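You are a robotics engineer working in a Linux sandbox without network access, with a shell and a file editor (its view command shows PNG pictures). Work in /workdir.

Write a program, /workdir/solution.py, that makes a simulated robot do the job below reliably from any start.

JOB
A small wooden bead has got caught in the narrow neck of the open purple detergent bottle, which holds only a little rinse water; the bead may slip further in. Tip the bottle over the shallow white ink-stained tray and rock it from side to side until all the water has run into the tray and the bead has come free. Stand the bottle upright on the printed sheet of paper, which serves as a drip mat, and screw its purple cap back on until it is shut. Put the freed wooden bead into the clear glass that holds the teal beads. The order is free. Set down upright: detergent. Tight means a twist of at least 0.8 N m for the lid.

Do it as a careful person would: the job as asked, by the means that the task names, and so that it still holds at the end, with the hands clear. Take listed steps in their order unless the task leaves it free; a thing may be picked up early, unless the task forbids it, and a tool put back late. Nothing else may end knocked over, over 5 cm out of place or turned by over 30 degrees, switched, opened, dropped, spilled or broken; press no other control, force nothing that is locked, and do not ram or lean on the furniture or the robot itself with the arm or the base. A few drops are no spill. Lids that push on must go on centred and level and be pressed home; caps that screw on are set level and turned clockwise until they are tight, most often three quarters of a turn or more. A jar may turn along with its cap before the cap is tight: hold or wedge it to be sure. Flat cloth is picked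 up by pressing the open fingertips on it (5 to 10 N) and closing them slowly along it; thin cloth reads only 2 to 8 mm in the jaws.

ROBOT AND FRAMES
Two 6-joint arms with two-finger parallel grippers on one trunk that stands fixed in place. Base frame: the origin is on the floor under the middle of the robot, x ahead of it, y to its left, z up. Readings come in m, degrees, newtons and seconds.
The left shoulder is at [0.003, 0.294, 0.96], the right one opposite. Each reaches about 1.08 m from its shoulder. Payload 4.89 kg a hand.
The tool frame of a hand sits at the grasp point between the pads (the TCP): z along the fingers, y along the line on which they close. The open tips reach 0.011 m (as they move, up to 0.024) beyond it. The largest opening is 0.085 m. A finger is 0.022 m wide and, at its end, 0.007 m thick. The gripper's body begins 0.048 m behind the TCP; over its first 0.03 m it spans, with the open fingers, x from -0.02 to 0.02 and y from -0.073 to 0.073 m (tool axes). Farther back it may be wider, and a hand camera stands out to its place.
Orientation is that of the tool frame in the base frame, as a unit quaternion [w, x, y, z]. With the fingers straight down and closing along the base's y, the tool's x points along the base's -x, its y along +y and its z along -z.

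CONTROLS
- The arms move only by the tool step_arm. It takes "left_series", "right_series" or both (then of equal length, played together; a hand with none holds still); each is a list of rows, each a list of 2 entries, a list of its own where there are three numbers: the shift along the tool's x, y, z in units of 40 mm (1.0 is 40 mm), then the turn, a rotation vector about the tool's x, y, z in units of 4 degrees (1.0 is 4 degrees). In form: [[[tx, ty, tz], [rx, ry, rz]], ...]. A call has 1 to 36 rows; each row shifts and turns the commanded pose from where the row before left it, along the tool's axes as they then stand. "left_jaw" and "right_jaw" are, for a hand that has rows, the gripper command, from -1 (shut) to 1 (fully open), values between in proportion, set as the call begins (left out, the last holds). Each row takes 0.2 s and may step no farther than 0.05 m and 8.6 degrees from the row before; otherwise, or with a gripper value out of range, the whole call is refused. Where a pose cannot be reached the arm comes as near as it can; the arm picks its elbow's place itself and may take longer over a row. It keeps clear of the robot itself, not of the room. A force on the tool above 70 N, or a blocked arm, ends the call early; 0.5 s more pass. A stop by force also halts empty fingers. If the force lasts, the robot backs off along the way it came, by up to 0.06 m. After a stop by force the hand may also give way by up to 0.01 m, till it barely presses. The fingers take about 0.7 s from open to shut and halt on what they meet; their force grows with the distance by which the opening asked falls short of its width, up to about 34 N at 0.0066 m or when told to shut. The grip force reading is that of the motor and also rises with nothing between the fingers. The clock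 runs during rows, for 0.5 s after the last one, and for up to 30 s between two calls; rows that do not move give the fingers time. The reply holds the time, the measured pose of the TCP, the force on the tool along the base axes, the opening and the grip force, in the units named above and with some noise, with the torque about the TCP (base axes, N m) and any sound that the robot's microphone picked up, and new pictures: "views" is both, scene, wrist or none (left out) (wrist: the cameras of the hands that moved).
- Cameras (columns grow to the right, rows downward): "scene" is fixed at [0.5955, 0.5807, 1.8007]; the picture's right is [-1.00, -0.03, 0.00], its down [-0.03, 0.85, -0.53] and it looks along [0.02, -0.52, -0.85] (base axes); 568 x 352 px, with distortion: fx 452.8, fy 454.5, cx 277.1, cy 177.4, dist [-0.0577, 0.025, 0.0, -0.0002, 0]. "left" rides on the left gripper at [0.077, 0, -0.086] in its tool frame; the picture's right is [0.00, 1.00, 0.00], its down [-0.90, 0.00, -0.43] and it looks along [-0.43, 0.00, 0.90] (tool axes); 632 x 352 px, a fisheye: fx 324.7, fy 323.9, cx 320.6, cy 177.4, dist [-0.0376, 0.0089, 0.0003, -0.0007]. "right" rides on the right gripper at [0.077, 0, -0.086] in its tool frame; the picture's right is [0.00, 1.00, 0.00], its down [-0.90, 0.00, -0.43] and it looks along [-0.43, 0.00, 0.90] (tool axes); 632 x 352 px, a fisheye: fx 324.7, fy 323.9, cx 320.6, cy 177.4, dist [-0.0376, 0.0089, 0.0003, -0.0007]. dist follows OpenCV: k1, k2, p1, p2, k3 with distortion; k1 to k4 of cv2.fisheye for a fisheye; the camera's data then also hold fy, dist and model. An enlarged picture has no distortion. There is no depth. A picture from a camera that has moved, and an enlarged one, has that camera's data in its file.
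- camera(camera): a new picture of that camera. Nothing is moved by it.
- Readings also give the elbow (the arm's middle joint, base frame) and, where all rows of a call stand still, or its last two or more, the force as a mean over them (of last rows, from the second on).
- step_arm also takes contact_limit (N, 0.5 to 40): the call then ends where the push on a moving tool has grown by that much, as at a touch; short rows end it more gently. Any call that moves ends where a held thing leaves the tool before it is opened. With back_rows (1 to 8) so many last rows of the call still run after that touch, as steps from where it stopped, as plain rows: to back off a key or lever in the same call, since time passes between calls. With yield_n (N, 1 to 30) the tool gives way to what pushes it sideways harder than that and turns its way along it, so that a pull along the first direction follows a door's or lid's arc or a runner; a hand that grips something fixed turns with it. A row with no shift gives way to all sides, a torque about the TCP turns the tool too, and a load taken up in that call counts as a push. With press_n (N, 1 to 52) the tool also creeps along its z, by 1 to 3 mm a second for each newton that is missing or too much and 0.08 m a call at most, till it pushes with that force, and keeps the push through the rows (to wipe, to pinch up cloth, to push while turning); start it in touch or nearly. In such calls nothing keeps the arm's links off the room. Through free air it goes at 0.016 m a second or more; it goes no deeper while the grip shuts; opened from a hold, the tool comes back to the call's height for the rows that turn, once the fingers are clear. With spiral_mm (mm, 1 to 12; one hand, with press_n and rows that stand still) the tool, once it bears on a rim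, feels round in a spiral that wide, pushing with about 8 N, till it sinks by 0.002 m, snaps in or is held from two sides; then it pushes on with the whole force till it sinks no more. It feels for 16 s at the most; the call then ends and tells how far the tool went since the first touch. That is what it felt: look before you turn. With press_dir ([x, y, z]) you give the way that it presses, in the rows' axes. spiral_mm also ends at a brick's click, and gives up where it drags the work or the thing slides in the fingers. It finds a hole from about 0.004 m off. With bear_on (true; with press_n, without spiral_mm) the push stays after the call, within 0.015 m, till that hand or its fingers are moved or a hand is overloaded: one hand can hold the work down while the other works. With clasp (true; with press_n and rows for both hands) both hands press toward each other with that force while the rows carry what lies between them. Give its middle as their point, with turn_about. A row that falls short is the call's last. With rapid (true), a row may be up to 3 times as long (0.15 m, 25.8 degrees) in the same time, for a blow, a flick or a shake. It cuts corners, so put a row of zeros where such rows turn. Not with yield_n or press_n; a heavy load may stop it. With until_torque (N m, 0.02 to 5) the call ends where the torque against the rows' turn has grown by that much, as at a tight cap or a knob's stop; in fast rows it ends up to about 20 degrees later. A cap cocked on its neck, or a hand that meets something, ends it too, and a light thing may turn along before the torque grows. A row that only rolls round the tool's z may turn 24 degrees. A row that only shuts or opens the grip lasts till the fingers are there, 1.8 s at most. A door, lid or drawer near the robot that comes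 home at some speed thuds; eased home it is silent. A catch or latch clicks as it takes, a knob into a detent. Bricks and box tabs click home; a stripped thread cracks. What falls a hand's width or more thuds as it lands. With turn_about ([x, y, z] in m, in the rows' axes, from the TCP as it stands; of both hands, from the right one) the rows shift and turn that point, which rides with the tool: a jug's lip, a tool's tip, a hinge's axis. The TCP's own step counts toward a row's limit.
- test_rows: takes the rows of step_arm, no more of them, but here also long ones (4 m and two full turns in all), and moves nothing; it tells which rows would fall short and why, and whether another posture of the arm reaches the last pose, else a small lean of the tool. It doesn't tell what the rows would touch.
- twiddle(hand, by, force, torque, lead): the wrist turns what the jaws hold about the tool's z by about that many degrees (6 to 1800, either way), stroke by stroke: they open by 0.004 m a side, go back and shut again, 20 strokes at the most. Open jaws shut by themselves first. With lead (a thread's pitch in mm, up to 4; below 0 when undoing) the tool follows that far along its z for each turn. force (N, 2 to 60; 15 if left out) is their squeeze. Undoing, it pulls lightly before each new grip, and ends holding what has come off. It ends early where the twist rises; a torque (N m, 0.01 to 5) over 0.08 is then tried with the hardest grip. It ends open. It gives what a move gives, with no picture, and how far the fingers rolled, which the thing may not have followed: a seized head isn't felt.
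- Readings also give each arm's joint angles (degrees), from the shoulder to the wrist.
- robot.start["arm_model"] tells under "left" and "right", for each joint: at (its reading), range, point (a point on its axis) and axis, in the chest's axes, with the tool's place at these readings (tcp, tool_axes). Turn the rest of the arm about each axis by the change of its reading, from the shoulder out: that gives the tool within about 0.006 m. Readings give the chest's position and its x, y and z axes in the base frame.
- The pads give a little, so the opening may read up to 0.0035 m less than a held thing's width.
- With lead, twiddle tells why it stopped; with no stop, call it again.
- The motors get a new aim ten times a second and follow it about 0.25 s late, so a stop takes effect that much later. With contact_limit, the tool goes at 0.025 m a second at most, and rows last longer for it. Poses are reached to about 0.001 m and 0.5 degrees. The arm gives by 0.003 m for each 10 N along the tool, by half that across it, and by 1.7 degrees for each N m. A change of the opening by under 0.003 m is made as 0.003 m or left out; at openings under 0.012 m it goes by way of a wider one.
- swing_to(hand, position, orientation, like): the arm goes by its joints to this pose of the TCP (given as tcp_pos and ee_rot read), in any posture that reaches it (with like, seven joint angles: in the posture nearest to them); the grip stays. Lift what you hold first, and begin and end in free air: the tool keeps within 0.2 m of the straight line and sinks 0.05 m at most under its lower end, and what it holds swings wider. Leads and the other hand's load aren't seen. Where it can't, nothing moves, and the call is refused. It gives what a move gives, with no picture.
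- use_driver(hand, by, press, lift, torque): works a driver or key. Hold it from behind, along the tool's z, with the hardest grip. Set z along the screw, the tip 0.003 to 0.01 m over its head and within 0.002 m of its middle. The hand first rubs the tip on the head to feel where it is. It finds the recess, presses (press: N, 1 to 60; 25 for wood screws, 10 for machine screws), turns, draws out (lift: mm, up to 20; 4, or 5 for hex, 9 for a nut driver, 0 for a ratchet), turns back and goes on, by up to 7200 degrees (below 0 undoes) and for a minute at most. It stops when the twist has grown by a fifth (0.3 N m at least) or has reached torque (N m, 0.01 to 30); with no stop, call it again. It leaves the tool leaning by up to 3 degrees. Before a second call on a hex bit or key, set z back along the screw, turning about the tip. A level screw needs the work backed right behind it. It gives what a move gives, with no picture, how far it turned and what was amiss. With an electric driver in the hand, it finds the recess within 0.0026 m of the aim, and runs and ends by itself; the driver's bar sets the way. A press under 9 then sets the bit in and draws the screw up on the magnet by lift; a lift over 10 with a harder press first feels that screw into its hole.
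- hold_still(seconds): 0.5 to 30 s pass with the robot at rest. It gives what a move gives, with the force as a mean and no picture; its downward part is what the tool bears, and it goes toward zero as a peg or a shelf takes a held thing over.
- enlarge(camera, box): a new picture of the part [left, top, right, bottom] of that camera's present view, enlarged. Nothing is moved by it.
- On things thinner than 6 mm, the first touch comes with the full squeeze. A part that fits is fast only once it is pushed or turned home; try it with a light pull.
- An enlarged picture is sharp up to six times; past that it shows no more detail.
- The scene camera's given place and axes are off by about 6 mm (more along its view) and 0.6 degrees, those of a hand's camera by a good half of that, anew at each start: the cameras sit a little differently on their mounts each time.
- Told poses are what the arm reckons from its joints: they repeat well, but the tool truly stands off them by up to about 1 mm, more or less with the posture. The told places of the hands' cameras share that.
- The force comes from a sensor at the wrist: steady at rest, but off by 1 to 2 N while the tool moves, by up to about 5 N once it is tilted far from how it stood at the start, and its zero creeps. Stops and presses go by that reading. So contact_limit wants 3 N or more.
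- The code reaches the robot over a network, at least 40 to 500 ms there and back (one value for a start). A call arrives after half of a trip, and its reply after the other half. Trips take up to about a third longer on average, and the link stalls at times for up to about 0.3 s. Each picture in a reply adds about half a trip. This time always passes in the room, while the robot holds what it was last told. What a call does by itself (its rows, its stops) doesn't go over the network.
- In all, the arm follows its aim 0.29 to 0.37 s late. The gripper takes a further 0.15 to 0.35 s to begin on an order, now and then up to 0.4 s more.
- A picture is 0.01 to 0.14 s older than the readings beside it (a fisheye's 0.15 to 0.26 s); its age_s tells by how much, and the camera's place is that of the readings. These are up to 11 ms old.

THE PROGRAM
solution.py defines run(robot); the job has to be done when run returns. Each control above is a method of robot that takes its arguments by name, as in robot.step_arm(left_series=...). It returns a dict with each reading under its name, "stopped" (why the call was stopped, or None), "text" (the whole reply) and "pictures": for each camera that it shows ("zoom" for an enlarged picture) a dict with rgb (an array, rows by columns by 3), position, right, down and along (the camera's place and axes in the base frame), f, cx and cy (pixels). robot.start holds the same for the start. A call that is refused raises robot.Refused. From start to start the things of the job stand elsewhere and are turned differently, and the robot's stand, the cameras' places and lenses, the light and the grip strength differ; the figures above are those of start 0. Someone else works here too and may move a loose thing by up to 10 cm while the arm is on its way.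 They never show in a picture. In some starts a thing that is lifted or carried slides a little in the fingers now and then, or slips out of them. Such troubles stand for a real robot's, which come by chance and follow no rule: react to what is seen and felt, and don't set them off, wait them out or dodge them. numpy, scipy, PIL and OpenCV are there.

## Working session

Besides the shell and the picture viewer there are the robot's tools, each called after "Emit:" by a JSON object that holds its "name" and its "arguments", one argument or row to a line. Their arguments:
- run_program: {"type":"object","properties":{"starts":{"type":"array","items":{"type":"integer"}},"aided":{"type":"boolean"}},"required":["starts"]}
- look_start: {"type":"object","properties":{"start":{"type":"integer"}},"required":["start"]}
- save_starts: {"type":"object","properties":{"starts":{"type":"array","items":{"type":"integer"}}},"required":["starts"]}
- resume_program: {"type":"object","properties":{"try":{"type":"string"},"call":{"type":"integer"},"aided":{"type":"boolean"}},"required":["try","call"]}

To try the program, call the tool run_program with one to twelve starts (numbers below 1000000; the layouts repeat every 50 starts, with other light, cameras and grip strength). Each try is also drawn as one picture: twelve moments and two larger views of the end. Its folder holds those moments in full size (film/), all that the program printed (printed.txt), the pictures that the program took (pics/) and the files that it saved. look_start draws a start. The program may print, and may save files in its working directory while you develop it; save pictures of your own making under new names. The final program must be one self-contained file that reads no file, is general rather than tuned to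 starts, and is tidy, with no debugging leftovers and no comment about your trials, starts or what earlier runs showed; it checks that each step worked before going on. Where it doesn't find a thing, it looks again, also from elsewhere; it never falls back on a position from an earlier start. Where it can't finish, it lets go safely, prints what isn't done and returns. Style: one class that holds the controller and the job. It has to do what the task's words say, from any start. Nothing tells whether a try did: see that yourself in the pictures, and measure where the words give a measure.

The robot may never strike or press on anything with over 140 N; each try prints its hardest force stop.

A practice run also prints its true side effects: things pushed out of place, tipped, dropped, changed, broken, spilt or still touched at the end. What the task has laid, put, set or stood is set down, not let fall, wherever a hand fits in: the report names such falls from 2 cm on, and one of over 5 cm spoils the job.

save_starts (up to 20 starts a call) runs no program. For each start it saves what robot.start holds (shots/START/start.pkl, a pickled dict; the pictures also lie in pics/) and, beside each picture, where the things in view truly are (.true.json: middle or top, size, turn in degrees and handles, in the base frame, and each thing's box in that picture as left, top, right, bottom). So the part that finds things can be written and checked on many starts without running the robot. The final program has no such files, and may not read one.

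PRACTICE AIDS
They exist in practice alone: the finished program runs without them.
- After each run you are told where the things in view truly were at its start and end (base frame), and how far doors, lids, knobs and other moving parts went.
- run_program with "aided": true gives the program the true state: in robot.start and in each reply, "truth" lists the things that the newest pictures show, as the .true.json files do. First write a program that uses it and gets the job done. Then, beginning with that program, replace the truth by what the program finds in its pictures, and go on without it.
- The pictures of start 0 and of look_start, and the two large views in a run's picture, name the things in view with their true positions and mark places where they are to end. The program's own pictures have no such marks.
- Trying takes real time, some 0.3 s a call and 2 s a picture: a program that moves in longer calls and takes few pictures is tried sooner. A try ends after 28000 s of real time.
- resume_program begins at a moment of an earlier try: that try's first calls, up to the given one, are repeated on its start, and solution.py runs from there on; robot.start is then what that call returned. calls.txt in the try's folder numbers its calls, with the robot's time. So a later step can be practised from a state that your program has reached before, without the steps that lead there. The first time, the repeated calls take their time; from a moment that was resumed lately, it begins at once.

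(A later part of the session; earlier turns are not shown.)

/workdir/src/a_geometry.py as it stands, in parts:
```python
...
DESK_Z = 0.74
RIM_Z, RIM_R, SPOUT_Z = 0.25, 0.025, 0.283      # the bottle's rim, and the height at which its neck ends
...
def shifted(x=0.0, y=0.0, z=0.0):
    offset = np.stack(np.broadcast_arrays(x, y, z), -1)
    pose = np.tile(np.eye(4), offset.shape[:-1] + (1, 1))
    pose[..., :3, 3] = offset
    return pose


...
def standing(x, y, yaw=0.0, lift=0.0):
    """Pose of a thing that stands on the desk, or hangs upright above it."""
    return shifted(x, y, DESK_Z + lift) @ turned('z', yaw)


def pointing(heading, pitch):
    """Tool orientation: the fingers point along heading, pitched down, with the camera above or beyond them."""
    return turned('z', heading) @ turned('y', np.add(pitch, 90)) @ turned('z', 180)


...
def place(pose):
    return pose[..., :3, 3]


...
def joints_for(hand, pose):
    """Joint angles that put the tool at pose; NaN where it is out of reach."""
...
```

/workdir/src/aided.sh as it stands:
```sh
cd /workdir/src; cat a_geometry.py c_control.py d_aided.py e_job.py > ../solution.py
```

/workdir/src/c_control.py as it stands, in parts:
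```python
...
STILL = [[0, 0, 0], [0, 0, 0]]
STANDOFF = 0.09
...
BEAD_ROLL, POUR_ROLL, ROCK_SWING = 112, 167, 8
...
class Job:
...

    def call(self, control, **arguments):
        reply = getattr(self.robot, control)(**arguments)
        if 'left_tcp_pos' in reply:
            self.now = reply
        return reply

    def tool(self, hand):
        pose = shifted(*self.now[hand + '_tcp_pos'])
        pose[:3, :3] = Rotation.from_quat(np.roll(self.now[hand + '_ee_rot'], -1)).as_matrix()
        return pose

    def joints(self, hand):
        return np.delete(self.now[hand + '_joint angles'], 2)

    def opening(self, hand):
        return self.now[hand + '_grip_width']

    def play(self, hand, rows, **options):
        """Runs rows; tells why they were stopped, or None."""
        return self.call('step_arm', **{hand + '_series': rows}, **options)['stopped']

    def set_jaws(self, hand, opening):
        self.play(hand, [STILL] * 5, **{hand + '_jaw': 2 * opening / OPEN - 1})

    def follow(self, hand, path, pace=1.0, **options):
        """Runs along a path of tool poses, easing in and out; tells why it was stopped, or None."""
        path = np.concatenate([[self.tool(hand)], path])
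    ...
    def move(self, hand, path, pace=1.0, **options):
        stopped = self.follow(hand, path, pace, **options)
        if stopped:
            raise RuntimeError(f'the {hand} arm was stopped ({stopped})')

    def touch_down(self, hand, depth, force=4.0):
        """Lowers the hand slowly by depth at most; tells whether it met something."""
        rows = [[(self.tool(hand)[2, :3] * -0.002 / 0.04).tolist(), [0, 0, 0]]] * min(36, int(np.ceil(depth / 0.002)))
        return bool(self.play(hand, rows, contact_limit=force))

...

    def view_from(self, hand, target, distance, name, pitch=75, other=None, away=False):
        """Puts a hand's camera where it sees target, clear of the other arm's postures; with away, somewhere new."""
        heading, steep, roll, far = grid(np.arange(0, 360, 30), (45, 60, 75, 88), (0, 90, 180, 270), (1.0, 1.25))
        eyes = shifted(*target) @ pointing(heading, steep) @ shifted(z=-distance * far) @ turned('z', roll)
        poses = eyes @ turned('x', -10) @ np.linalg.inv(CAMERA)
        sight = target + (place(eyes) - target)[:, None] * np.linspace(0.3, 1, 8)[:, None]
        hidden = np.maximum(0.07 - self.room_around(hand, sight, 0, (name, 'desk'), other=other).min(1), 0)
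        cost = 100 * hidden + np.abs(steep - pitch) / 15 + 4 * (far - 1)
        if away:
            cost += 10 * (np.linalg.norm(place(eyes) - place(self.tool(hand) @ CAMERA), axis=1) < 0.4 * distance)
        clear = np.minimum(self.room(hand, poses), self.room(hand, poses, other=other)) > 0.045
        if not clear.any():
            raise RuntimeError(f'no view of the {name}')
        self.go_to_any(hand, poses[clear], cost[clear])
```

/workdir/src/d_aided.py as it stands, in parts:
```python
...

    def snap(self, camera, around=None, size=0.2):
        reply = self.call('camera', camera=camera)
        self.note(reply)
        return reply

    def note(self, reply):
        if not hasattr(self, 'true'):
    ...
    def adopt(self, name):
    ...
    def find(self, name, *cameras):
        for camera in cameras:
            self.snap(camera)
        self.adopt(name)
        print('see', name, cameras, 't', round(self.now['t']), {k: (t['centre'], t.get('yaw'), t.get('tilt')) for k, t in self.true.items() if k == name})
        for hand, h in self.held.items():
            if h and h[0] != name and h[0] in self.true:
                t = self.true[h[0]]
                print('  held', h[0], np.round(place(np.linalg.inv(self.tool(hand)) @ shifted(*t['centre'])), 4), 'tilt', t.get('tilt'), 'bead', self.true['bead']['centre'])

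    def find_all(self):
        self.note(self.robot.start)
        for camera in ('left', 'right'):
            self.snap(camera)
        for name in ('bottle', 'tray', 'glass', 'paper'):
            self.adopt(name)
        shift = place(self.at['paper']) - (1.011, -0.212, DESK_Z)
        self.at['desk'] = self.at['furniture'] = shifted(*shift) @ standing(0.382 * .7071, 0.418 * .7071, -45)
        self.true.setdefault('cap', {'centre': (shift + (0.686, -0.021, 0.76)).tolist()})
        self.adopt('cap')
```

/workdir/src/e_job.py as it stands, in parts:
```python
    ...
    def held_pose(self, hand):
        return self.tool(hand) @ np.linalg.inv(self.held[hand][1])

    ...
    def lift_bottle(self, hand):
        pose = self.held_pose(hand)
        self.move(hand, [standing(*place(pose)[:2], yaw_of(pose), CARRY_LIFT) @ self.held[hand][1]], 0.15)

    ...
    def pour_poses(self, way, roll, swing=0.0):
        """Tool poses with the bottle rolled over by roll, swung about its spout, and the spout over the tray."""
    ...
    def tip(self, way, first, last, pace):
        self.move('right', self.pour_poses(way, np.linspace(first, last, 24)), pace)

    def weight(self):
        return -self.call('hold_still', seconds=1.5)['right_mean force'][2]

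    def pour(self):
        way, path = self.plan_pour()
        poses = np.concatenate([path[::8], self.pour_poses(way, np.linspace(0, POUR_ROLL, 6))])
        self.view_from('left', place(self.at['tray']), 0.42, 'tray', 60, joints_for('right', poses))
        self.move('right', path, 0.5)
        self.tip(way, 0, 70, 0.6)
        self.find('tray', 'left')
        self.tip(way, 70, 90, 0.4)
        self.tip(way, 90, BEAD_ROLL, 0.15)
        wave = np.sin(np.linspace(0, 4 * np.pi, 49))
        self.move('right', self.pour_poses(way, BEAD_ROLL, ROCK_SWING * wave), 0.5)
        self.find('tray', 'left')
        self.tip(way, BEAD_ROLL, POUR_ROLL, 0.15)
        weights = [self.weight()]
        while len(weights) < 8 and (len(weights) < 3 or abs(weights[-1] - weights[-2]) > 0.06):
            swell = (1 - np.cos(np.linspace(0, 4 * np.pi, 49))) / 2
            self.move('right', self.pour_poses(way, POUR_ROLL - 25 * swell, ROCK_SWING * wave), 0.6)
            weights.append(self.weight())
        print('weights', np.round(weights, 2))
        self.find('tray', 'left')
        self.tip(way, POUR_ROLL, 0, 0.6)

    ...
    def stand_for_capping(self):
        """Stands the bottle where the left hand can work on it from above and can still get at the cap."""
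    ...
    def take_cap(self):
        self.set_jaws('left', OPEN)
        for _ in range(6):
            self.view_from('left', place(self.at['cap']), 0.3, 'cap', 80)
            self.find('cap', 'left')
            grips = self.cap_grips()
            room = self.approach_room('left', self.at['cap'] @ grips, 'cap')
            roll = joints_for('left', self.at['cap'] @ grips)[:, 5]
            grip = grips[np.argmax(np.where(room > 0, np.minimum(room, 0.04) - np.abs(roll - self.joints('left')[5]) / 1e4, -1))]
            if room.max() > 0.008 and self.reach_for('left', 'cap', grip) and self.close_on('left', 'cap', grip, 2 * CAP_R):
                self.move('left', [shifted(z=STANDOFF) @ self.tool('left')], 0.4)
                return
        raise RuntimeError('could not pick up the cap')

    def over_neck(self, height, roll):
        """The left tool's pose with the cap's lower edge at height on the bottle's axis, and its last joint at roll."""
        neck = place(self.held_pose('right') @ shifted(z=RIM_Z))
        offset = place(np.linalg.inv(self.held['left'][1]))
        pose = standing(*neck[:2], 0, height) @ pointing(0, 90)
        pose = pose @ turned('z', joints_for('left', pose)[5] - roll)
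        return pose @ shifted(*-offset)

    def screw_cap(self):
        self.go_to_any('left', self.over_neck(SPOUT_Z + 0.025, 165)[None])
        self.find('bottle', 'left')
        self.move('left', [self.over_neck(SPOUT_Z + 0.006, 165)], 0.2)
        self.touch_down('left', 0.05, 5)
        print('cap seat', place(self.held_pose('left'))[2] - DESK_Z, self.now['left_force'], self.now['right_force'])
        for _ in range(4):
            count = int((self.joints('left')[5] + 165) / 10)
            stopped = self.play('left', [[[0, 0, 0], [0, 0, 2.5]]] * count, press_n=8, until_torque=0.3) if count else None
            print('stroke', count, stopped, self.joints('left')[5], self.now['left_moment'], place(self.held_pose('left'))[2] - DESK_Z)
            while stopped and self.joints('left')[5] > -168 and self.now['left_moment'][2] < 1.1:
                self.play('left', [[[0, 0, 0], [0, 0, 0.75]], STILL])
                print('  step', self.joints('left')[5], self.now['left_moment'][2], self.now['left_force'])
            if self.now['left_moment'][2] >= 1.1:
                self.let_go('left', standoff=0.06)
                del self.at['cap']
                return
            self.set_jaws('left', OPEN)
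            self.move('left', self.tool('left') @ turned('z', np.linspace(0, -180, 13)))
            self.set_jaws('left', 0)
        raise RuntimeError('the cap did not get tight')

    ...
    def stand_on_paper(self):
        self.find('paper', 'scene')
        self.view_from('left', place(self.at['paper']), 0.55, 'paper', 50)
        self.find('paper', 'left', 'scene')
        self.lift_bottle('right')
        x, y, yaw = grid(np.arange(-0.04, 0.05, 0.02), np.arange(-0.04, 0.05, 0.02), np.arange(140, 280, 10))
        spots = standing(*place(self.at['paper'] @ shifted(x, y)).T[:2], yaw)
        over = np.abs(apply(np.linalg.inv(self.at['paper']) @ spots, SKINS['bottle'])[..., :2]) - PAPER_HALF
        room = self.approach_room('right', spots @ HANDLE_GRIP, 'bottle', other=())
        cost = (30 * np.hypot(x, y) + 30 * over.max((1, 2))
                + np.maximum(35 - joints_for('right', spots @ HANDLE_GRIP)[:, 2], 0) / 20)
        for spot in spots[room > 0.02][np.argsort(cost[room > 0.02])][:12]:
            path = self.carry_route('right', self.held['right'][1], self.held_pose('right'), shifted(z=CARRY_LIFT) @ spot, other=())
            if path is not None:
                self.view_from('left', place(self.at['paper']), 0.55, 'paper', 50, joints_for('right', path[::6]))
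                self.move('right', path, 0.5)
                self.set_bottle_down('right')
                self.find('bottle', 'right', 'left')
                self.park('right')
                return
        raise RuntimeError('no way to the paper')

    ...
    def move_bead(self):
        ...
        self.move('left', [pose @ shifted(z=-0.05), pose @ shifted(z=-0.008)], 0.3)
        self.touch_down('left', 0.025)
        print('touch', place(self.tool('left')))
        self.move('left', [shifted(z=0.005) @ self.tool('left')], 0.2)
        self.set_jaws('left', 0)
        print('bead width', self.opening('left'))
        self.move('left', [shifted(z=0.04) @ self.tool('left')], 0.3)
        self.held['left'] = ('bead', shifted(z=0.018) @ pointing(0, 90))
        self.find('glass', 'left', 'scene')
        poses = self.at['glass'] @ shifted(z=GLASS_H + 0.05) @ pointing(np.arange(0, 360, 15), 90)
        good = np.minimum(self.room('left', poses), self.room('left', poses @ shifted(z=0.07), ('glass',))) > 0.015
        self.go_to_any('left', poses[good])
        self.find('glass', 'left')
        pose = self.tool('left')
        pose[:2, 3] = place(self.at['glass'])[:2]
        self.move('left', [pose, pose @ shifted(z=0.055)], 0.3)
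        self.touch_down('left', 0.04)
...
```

View /workdir/view/a.png

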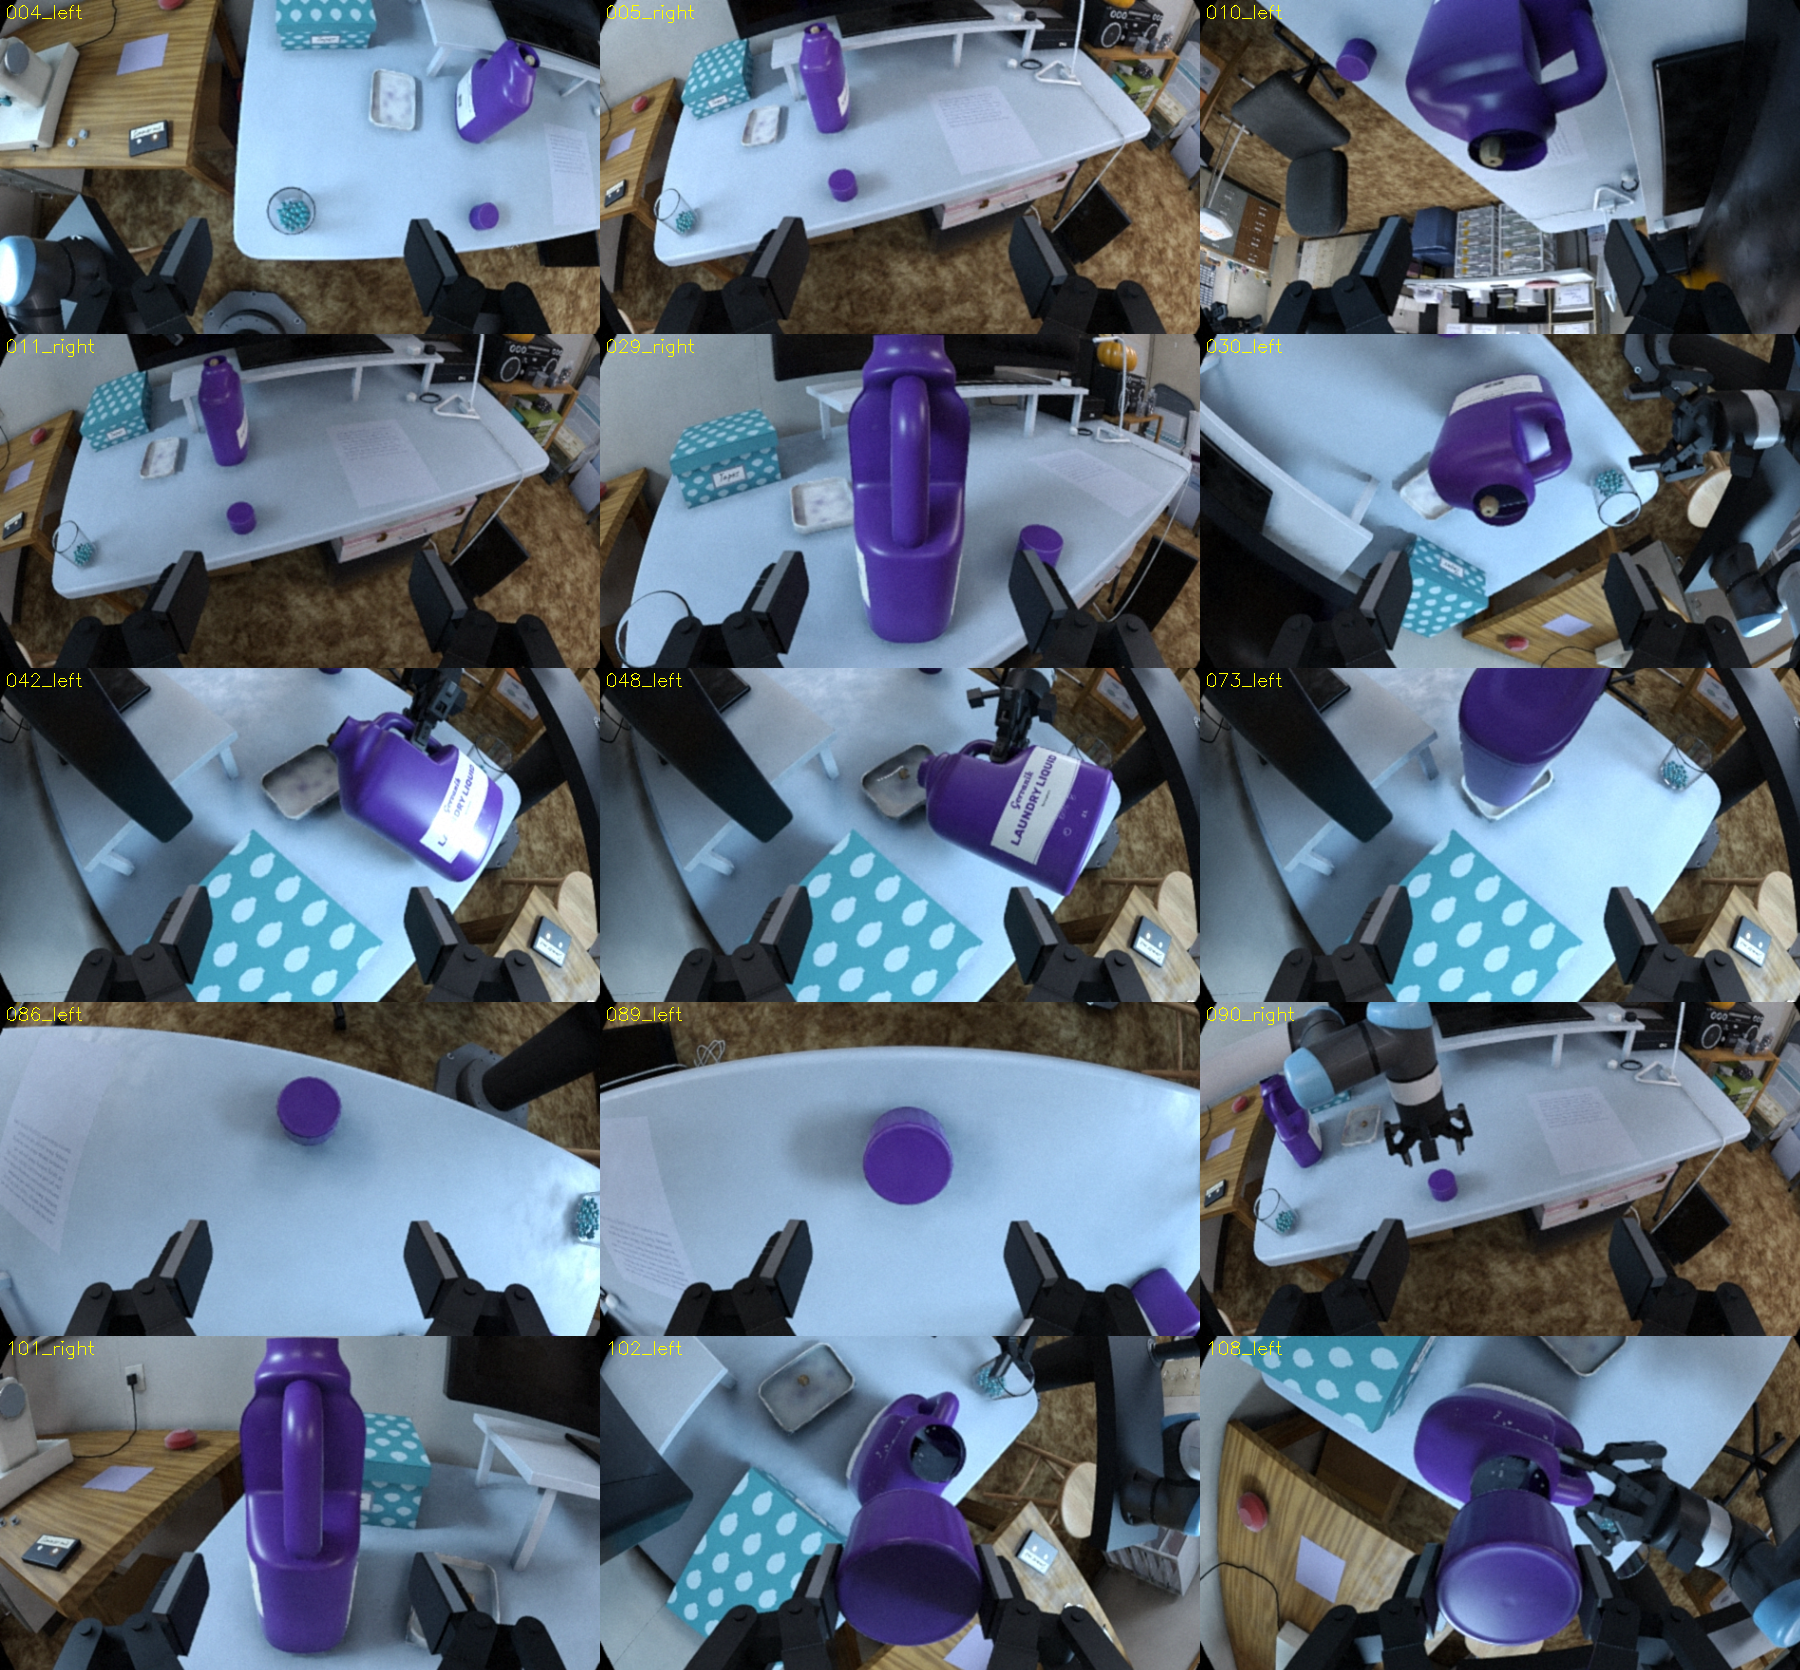

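View /workdir/view/b.png

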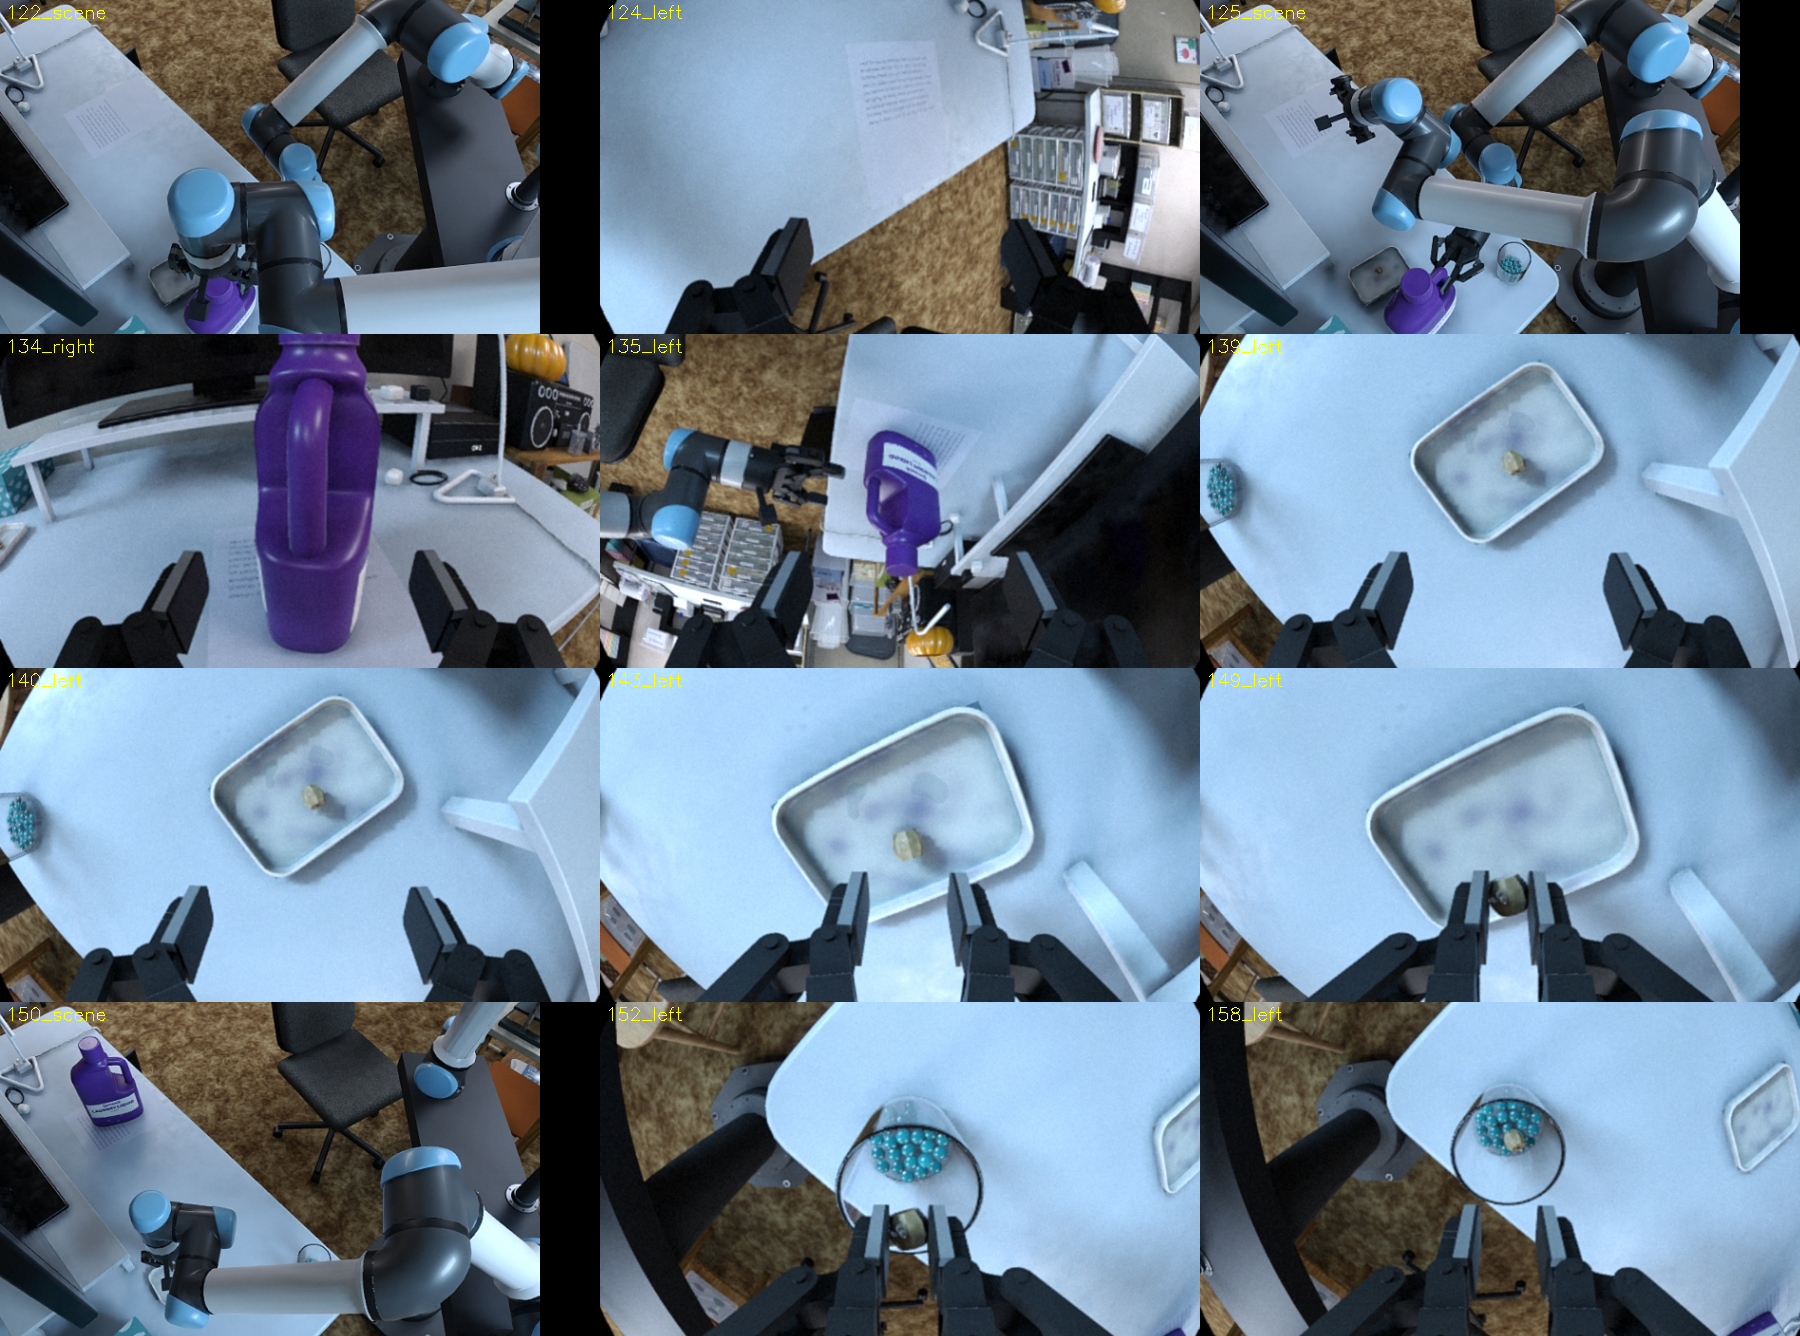

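```bash
cd /workdir; sed -n 92,112p runs/015_start0/calls.txt | cut -c1-150; cat > dev/x1.py <<'E'


def run(robot):
    j = Job(robot)
    j.snap('left'); j.snap('right')
    print(j.true['bottle'], j.true.get('cap'))
    t = j.true['bottle']
    j.held['right'] = ('bottle', np.linalg.inv(standing(*t['centre'][:2], t['yaw'])) @ j.tool('right'))
    j.held['left'] = ('cap', shifted(z=0.033) @ pointing(0, 90))
    for off in [(0.002, 0), (0.004, 0), (0, 0.004), (-0.006, 0), (0, -0.009)]:
        o = shifted(*off)
        j.move('left', [o @ j.over_neck(SPOUT_Z + 0.012, 165)], 0.3)
        hit = j.touch_down('left', 0.055, 5)
        j.snap('right')
        print(off, hit, 'z %.4f' % (place(j.held_pose('left'))[2] - DESK_Z), j.now['left_force'], j.now['left_moment'], j.now['right_force'], j.true['bottle']['centre'], j.true['bottle']['yaw'], j.true['bottle']['tilt'])
        j.move('left', [shifted(z=DESK_Z + SPOUT_Z + 0.012 - place(j.held_pose('left'))[2]) @ j.tool('left')], 0.2)
E
cd src; cat a_geometry.py c_control.py d_aided.py e_job.py ../dev/x1.py > ../solution.py
```

```text
92 282.8 s step_arm
93 282.9 s camera
94 287.4 s step_arm
95 287.5 s camera
96 287.7 s camera
97 289.9 s step_arm
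98 295.8 s step_arm
99 302.1 s step_arm
100 308.6 s step_arm
101 311.8 s step_arm
102 314.3 s step_arm
103 317.1 s step_arm
104 317.2 s camera
105 317.4 s camera
106 322.2 s step_arm
107 326.4 s step_arm
108 326.5 s camera
109 326.7 s camera
110 329.1 s step_arm
111 331.3 s step_arm
112 331.4 s camera
```

```bash
cd /workdir; sed -n 68,86p runs/015_start0/calls.txt | tr '\n' ';'
```

```text
68 223.4 s step_arm;69 226.2 s step_arm;70 230.9 s step_arm;71 235.5 s step_arm;72 237.2 s step_arm;73 243.4 s step_arm;74 243.5 s camera;75 243.7 s camera;76 245.9 s step_arm;77 248.4 s step_arm;78 251.0 s step_arm;79 257.4 s step_arm;80 257.5 s camera;81 259.2 s step_arm;82 264.3 s step_arm;83 270.2 s step_arm;84 271.4 s step_arm;85 272.5 s step_arm;86 273.7 s step_arm;
```

Emit:
{"name": "resume_program", "arguments": {
  "try": "015_start0",
  "call": 80,
  "aided": true
}}

```text
start 0: the program ran to its end; ended at 285 s after 22 calls; force stops 0; side effects: detergent/cap is still touched; detergent is still touched; picture: runs/016_start0/film.png
truly, at the start (base frame, m): laundry detergent middle [0.942, 0.075, 0.881], turned 33.0 degrees; mixing tray middle [0.811, 0.227, 0.748], turned -144.0 degrees; paper sheet middle [1.082, -0.283, 0.74], its own corners [[0.906, -0.293, 0.74], [1.047, -0.456, 0.74], [1.258, -0.273, 0.74], [1.116, -0.11, 0.74]], 100% lying open; wooden bead middle [0.933, 0.069, 0.99], turned -57.0 degrees; bead jar middle [0.484, 0.202, 0.786], turned 44.0 degrees
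truly, at the end (base frame, m): laundry detergent middle [0.682, 0.338, 0.881], turned -120.0 degrees; mixing tray middle [0.811, 0.227, 0.748], turned -144.0 degrees; paper sheet middle [1.082, -0.283, 0.74], its own corners [[0.906, -0.293, 0.74], [1.047, -0.456, 0.74], [1.258, -0.273, 0.74], [1.116, -0.11, 0.74]], 100% lying open; wooden bead middle [0.815, 0.218, 0.753], turned -135.0 degrees; bead jar middle [0.484, 0.202, 0.786], turned 44.0 degrees; lid middle [0.683, 0.33, 1.055], turned 80.0 degrees; keepsake box lid middle [0.891, 0.523, 0.828], turned -42.0 degrees; keepsake box middle [0.891, 0.523, 0.79], turned -42.0 degrees; cassette tape middle [0.368, 0.537, 0.765], turned -33.0 degrees
{'name': 'laundry detergent', 'centre': [0.682, 0.338, 0.881], 'size': [0.165, 0.092, 0.283], 'yaw': -120.0, 'tilt': 0, 'foot_top_z': [0.74, 1.023], 'handles': [[0.648, 0.28, 0.903]]} {'name': 'lid', 'centre': [0.681, 0.34, 1.068], 'size': [0.058, 0.058, 0.04], 'yaw': 80.0, 'tilt': 0, 'foot_top_z': [1.048, 1.089]}
(0.002, 0) True z 0.2830 [-0.3, -0.6, 1.4] [0.09, -0.03, 0.02] [0.4, 1.0, 1.1] [0.682, 0.338, 0.881] -120.0 0
(0.004, 0) True z 0.2829 [0.2, 0.3, 0.6] [-0.02, 0.04, 0.0] [0.8, 1.0, 1.1] [0.682, 0.338, 0.881] -120.0 0
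(0, 0.004) True z 0.2828 [-0.6, -0.5, 1.2] [0.09, -0.07, -0.01] [1.0, 0.9, 1.2] [0.682, 0.338, 0.881] -120.0 0
(-0.006, 0) True z 0.2828 [-0.4, 0.2, 0.6] [0.0, -0.04, 0.01] [0.9, 1.1, 1.0] [0.682, 0.338, 0.881] -120.0 0
(0, -0.009) True z 0.2831 [-0.3, 0.4, 1.3] [-0.05, -0.05, 0.0] [0.5, 1.0, 1.2] [0.682, 0.338, 0.881] -120.0 0
```

```bash
cd /workdir; cat > dev/x1.py <<'E'


def run(robot):
    j = Job(robot)
    j.snap('left')
    t = j.true['bottle']
    j.held['right'] = ('bottle', np.linalg.inv(standing(*t['centre'][:2], t['yaw'])) @ j.tool('right'))
    j.held['left'] = ('cap', shifted(z=0.033) @ pointing(0, 90))
    for off in [(0.002, 0), (0.004, 0), (0, 0.004), (-0.006, 0), (0, -0.006)]:
        o = shifted(*off)
        j.move('left', [o @ j.over_neck(SPOUT_Z + 0.006, 165)], 0.3)
        hit = j.touch_down('left', 0.055, 4)
        t0 = j.now['t']
        r = j.call('step_arm', left_series=[STILL] * 10, press_n=8, spiral_mm=7)
        print([l for l in r['text'].split('\n') if not l.startswith(('left_', 'right_', 'chest', 't:', 'taken', 'left joints', 'right joints'))])
        j.snap('left')
        print(off, 'dt %.1f' % (j.now['t'] - t0), 'cap', place(j.held_pose('left')).round(4), j.now['left_force'], j.now['right_force'], j.true['bottle']['centre'], j.true['bottle']['yaw'], j.true['bottle']['tilt'], j.true['cap']['centre'], j.true['cap']['tilt'])
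        j.move('left', [shifted(z=DESK_Z + SPOUT_Z + 0.008 - place(j.held_pose('left'))[2]) @ j.tool('left')], 0.2)
E
cd src; cat a_geometry.py c_control.py d_aided.py e_job.py ../dev/x1.py > ../solution.py
```

```text
(no output)
```

Emit:
{"name": "resume_program", "arguments": {
  "try": "015_start0",
  "call": 80,
  "aided": true
}}

```text
start 0: the program ran to its end; ended at 360 s after 26 calls; force stops 0; side effects: detergent/cap is still touched; detergent is still touched; picture: runs/017_start0/film.png
truly, at the start (base frame, m): laundry detergent middle [0.942, 0.075, 0.881], turned 33.0 degrees; mixing tray middle [0.811, 0.227, 0.748], turned -144.0 degrees; paper sheet middle [1.082, -0.283, 0.74], its own corners [[0.906, -0.293, 0.74], [1.047, -0.456, 0.74], [1.258, -0.273, 0.74], [1.116, -0.11, 0.74]], 100% lying open; wooden bead middle [0.933, 0.069, 0.99], turned -57.0 degrees; bead jar middle [0.484, 0.202, 0.786], turned 44.0 degrees
truly, at the end (base frame, m): laundry detergent middle [0.682, 0.338, 0.882], turned -120.0 degrees; mixing tray middle [0.811, 0.227, 0.748], turned -144.0 degrees; paper sheet middle [1.082, -0.283, 0.74], its own corners [[0.906, -0.293, 0.74], [1.047, -0.456, 0.74], [1.258, -0.273, 0.74], [1.116, -0.11, 0.74]], 100% lying open; wooden bead middle [0.815, 0.218, 0.753], turned -135.0 degrees; bead jar middle [0.484, 0.202, 0.786], turned 44.0 degrees; lid middle [0.683, 0.338, 1.051], turned 80.0 degrees; keepsake box lid middle [0.891, 0.523, 0.828], turned -42.0 degrees; keepsake box middle [0.891, 0.523, 0.79], turned -42.0 degrees; cassette tape middle [0.368, 0.537, 0.765], turned -33.0 degrees
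['the left tool went since the first touch: [-0.0032, 0.0003, -0.0334]', 'stopped in row 10 (left hand): it sank and bears again, or is held from two sides; the commanded pose is now the measured one']
(0.002, 0) dt 11.6 cap [0.6814 0.3378 0.9894] [-0.7, -0.8, 1.2] [1.1, 0.9, 1.1] [0.682, 0.338, 0.882] -120.0 0 [0.682, 0.338, 1.01] 0
['the left tool went since the first touch: [-0.005, 0.0001, -0.0333]', 'stopped in row 10 (left hand): it sank and bears again, or is held from two sides; the commanded pose is now the measured one']
(0.004, 0) dt 16.5 cap [0.6814 0.3381 0.9894] [-0.7, 1.0, 0.9] [1.6, 1.3, 1.1] [0.682, 0.338, 0.882] -119.0 0 [0.682, 0.338, 1.01] 0
['the left tool went since the first touch: [-0.0019, -0.0041, -0.0333]', 'stopped in row 10 (left hand): it sank and bears again, or is held from two sides; the commanded pose is now the measured one']
(0, 0.004) dt 10.8 cap [0.6804 0.3378 0.9893] [-0.2, 1.1, 1.1] [0.3, 0.4, 0.1] [0.681, 0.338, 0.882] -119.0 0 [0.681, 0.338, 1.01] 0
['the left tool went since the first touch: [0.0054, -0.0003, -0.033]', 'stopped in row 10 (left hand): it sank and bears again, or is held from two sides; the commanded pose is now the measured one']
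(-0.006, 0) dt 14.4 cap [0.6816 0.3374 0.9897] [0.3, 0.5, 0.2] [1.4, 1.2, 1.4] [0.682, 0.338, 0.882] -119.0 0 [0.682, 0.337, 1.01] 0
['the left tool went since the first touch: [-0.0002, 0.0055, -0.0336]', 'stopped in row 10 (left hand): it sank and bears again, or is held from two sides; the commanded pose is now the measured one']
(0, -0.006) dt 19.3 cap [0.6821 0.3375 0.9897] [0.9, 0.5, 0.7] [1.0, 1.3, 1.3] [0.682, 0.338, 0.882] -120.0 0 [0.683, 0.338, 1.01] 0
```

```bash
cat /workdir/runs/017*/printed.txt | cut -c1-600 | head -4
```

```text
['the left tool went since the first touch: [-0.0032, 0.0003, -0.0334]', 'stopped in row 10 (left hand): it sank and bears again, or is held from two sides; the commanded pose is now the measured one']
(0.002, 0) dt 11.6 cap [0.6814 0.3378 0.9894] [-0.7, -0.8, 1.2] [1.1, 0.9, 1.1] [0.682, 0.338, 0.882] -120.0 0 [0.682, 0.338, 1.01] 0
['the left tool went since the first touch: [-0.005, 0.0001, -0.0333]', 'stopped in row 10 (left hand): it sank and bears again, or is held from two sides; the commanded pose is now the measured one']
(0.004, 0) dt 16.5 cap [0.6814 0.3381 0.9894] [-0.7, 1.0, 0.9] [1.6, 1.3, 1.1] [0.682, 0.338, 0.882] -119.0 0 [0.682, 0.338, 1.01] 0
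```

```bash
cd /workdir/src; python3 - <<'E'
s=open('e_job.py').read()
s=s.replace("""        self.touch_down('left', 0.05, 5)
        print('cap seat'""","""        self.touch_down('left', 0.05)
        if place(self.held_pose('left'))[2] - DESK_Z > RIM_Z + 0.01:
            self.play('left', [STILL] * 10, press_n=8, spiral_mm=7)
        print('cap seat'""")
a=s.index("        weights = [self.weight()]"); b=s.index("        self.find('tray', 'left')\n        self.tip(way, POUR_ROLL, 0")
s=s[:a]+"""        swell = (1 - np.cos(np.linspace(0, 4 * np.pi, 49))) / 2
        self.move('right', self.pour_poses(way, POUR_ROLL - 25 * swell, ROCK_SWING * wave), 0.7)
        self.weight()
"""+s[b:]
s=s.replace("""        self.find('tray', 'left')
        self.tip(way, POUR_ROLL, 0, 0.6)
""","""        self.tip(way, POUR_ROLL, 0, 0.8)
""")
s=s.replace("""        return -self.call('hold_still', seconds=1.5)['right_mean force'][2]
""","""        w = [-self.call('hold_still', seconds=1.0)['right_mean force'][2] for _ in range(2)]
        print('weight', round(self.now['t']), w)
""")
s=s.replace("""        self.lift_bottle('right')
        self.pour()
        self.stand_for_capping()
""","""        self.lift_bottle('right')
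        self.weight()
        self.pour()
        self.weight()
        self.stand_for_capping()
        self.weight()
""")
s=s.replace("""                self.move('left', [shifted(z=STANDOFF) @ self.tool('left')], 0.4)
""","""                self.move('left', [shifted(z=STANDOFF) @ self.tool('left')], 0.4)
                self.snap('left')
""")
s=s.replace("self.tip(way, 90, BEAD_ROLL, 0.15)","self.tip(way, 90, BEAD_ROLL, 0.2)").replace("self.tip(way, BEAD_ROLL, POUR_ROLL, 0.15)","self.tip(way, BEAD_ROLL, POUR_ROLL, 0.2)")
s=s.replace("""        self.find('paper', 'scene')
""","")
s=s.replace("""        self.find('tray', 'left')
        self.find('bead', 'left')
        self.set_jaws""","""        self.find('tray', 'left')
        self.find('bead')
        self.set_jaws""")
s=s.replace("self.find('glass', 'left', 'scene')","self.find('glass', 'right')")
s=s.replace("""        poses = np.concatenate([path[::8], self.pour_poses(way, np.linspace(0, POUR_ROLL, 6))])
        self.view_from('left', place(self.at['tray']), 0.42, 'tray', 60, joints_for('right', poses))
""","""        poses = np.concatenate([path[::8], self.pour_poses(way, np.linspace(0, POUR_ROLL, 6))])
        self.view_from('left', place(self.at['tray']), 0.42, 'tray', 60, joints_for('right', poses),
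                       joints_for('right', self.pour_poses(way, (70, BEAD_ROLL))))
""")
open('e_job.py','w').write(s)
s=open('c_control.py').read()
s=s.replace("pitch=75, other=None, away=False)","pitch=75, other=None, then=None, away=False)")
s=s.replace("np.linspace(0.3, 1, 8)[:, None]","np.linspace(0.15, 1, 9)[:, None]")
s=s.replace("(name, 'desk'), other=other).min(1), 0)","(name, 'desk'), other=other if then is None else then).min(1), 0)")
open('c_control.py','w').write(s)
s=open('d_aided.py').read()
s=s.replace("""    def snap(""","""    def call(self, control, **arguments):
        reply = getattr(self.robot, control)(**arguments)
        if 'left_tcp_pos' in reply:
            self.now = reply
        self.note(reply)
        self.count = getattr(self, 'count', 0) + 1
        extra = [l[:110] for l in reply.get('text', '').split('\\n') if not l.startswith(('left_', 'right_', 'chest', 't:', 'taken', 'left joints', 'right joints', 'stops so far', 'the left tool went')) and 'of its own' not in l and 'grew by the' not in l and l]
        if extra:
            print('  TEXT', self.count, extra)
        if not hasattr(self, 'seen'):
            self.seen = {}
        for thing in reply.get('truth') or []:
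            name = self.NAMES.get(thing['name'])
            if name in (None, 'bead') and not (name and self.held['left'] and self.held['left'][0] == 'bead'):
                continue
            hand = ([k for k, h in self.held.items() if h and h[0] == name] + [None])[0]
            p = place(np.linalg.inv(self.tool(hand)) @ shifted(*thing['centre'])) if hand else np.array(thing['centre'])
            old = self.seen.get(name)
            if not old or old[0] != hand or np.linalg.norm(p - old[1]) > 0.003:
                if old and old[0] == hand and not (name == 'cap' and 'cap' not in self.at and not hand):
                    print('  MOVED', self.count, round(self.now['t']), name, hand, old[1].round(3), p.round(3), 'tilt', thing.get('tilt'))
                self.seen[name] = (hand, p)
        return reply

    def snap(""")
a=s.index("        print('see', name"); b=s.index("    def find_all")
s=s[:a]+"""        self.log = getattr(self, 'log', [])
        self.log.append({'name': name, 'cameras': cameras, 'count': self.count, 'true': dict(self.true), 'at': dict(self.at), 'held': dict(self.held), 'shots': dict(self.shots),
                         'now': {k: v for k, v in self.now.items() if k not in ('pictures', 'truth')}})
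        import pickle
        pickle.dump(self.log, open('log.pkl', 'wb'))
        if name == 'tray':
            print('bead', self.true['bead']['centre'], 'in tray', place(np.linalg.inv(self.at['tray']) @ shifted(*self.true['bead']['centre'])).round(3))

"""+s[b:]
s=s.replace("""        self.note(reply)
        return reply

    def note""","""        self.shots = getattr(self, 'shots', {})
        self.shots[camera] = reply.get('pictures', {}).get(camera)
        return reply

    def note""")
s=s.replace("""        self.adopt('cap')
""","""        self.find('cap')
""")
open('d_aided.py','w').write(s)
E
cd ../dev; python3 fake.py 0 3; rm -f log.pkl; sh ../src/aided.sh
```

```text
0 ok cpu 3.7 simt 305 calls 86 ['turn 33->-165 0.26', 'pour 60 -1 12 [0.059 0.051 0.043]']
1 ok cpu 4.0 simt 294 calls 85 ['turn 161->-149 0.01', 'pour 10 1 3 [0.059 0.052 0.043]']
2 ok cpu 3.6 simt 306 calls 87 ['turn -42->-165 0.03', 'pour 70 -1 12 [0.059 0.051 0.043]']
```

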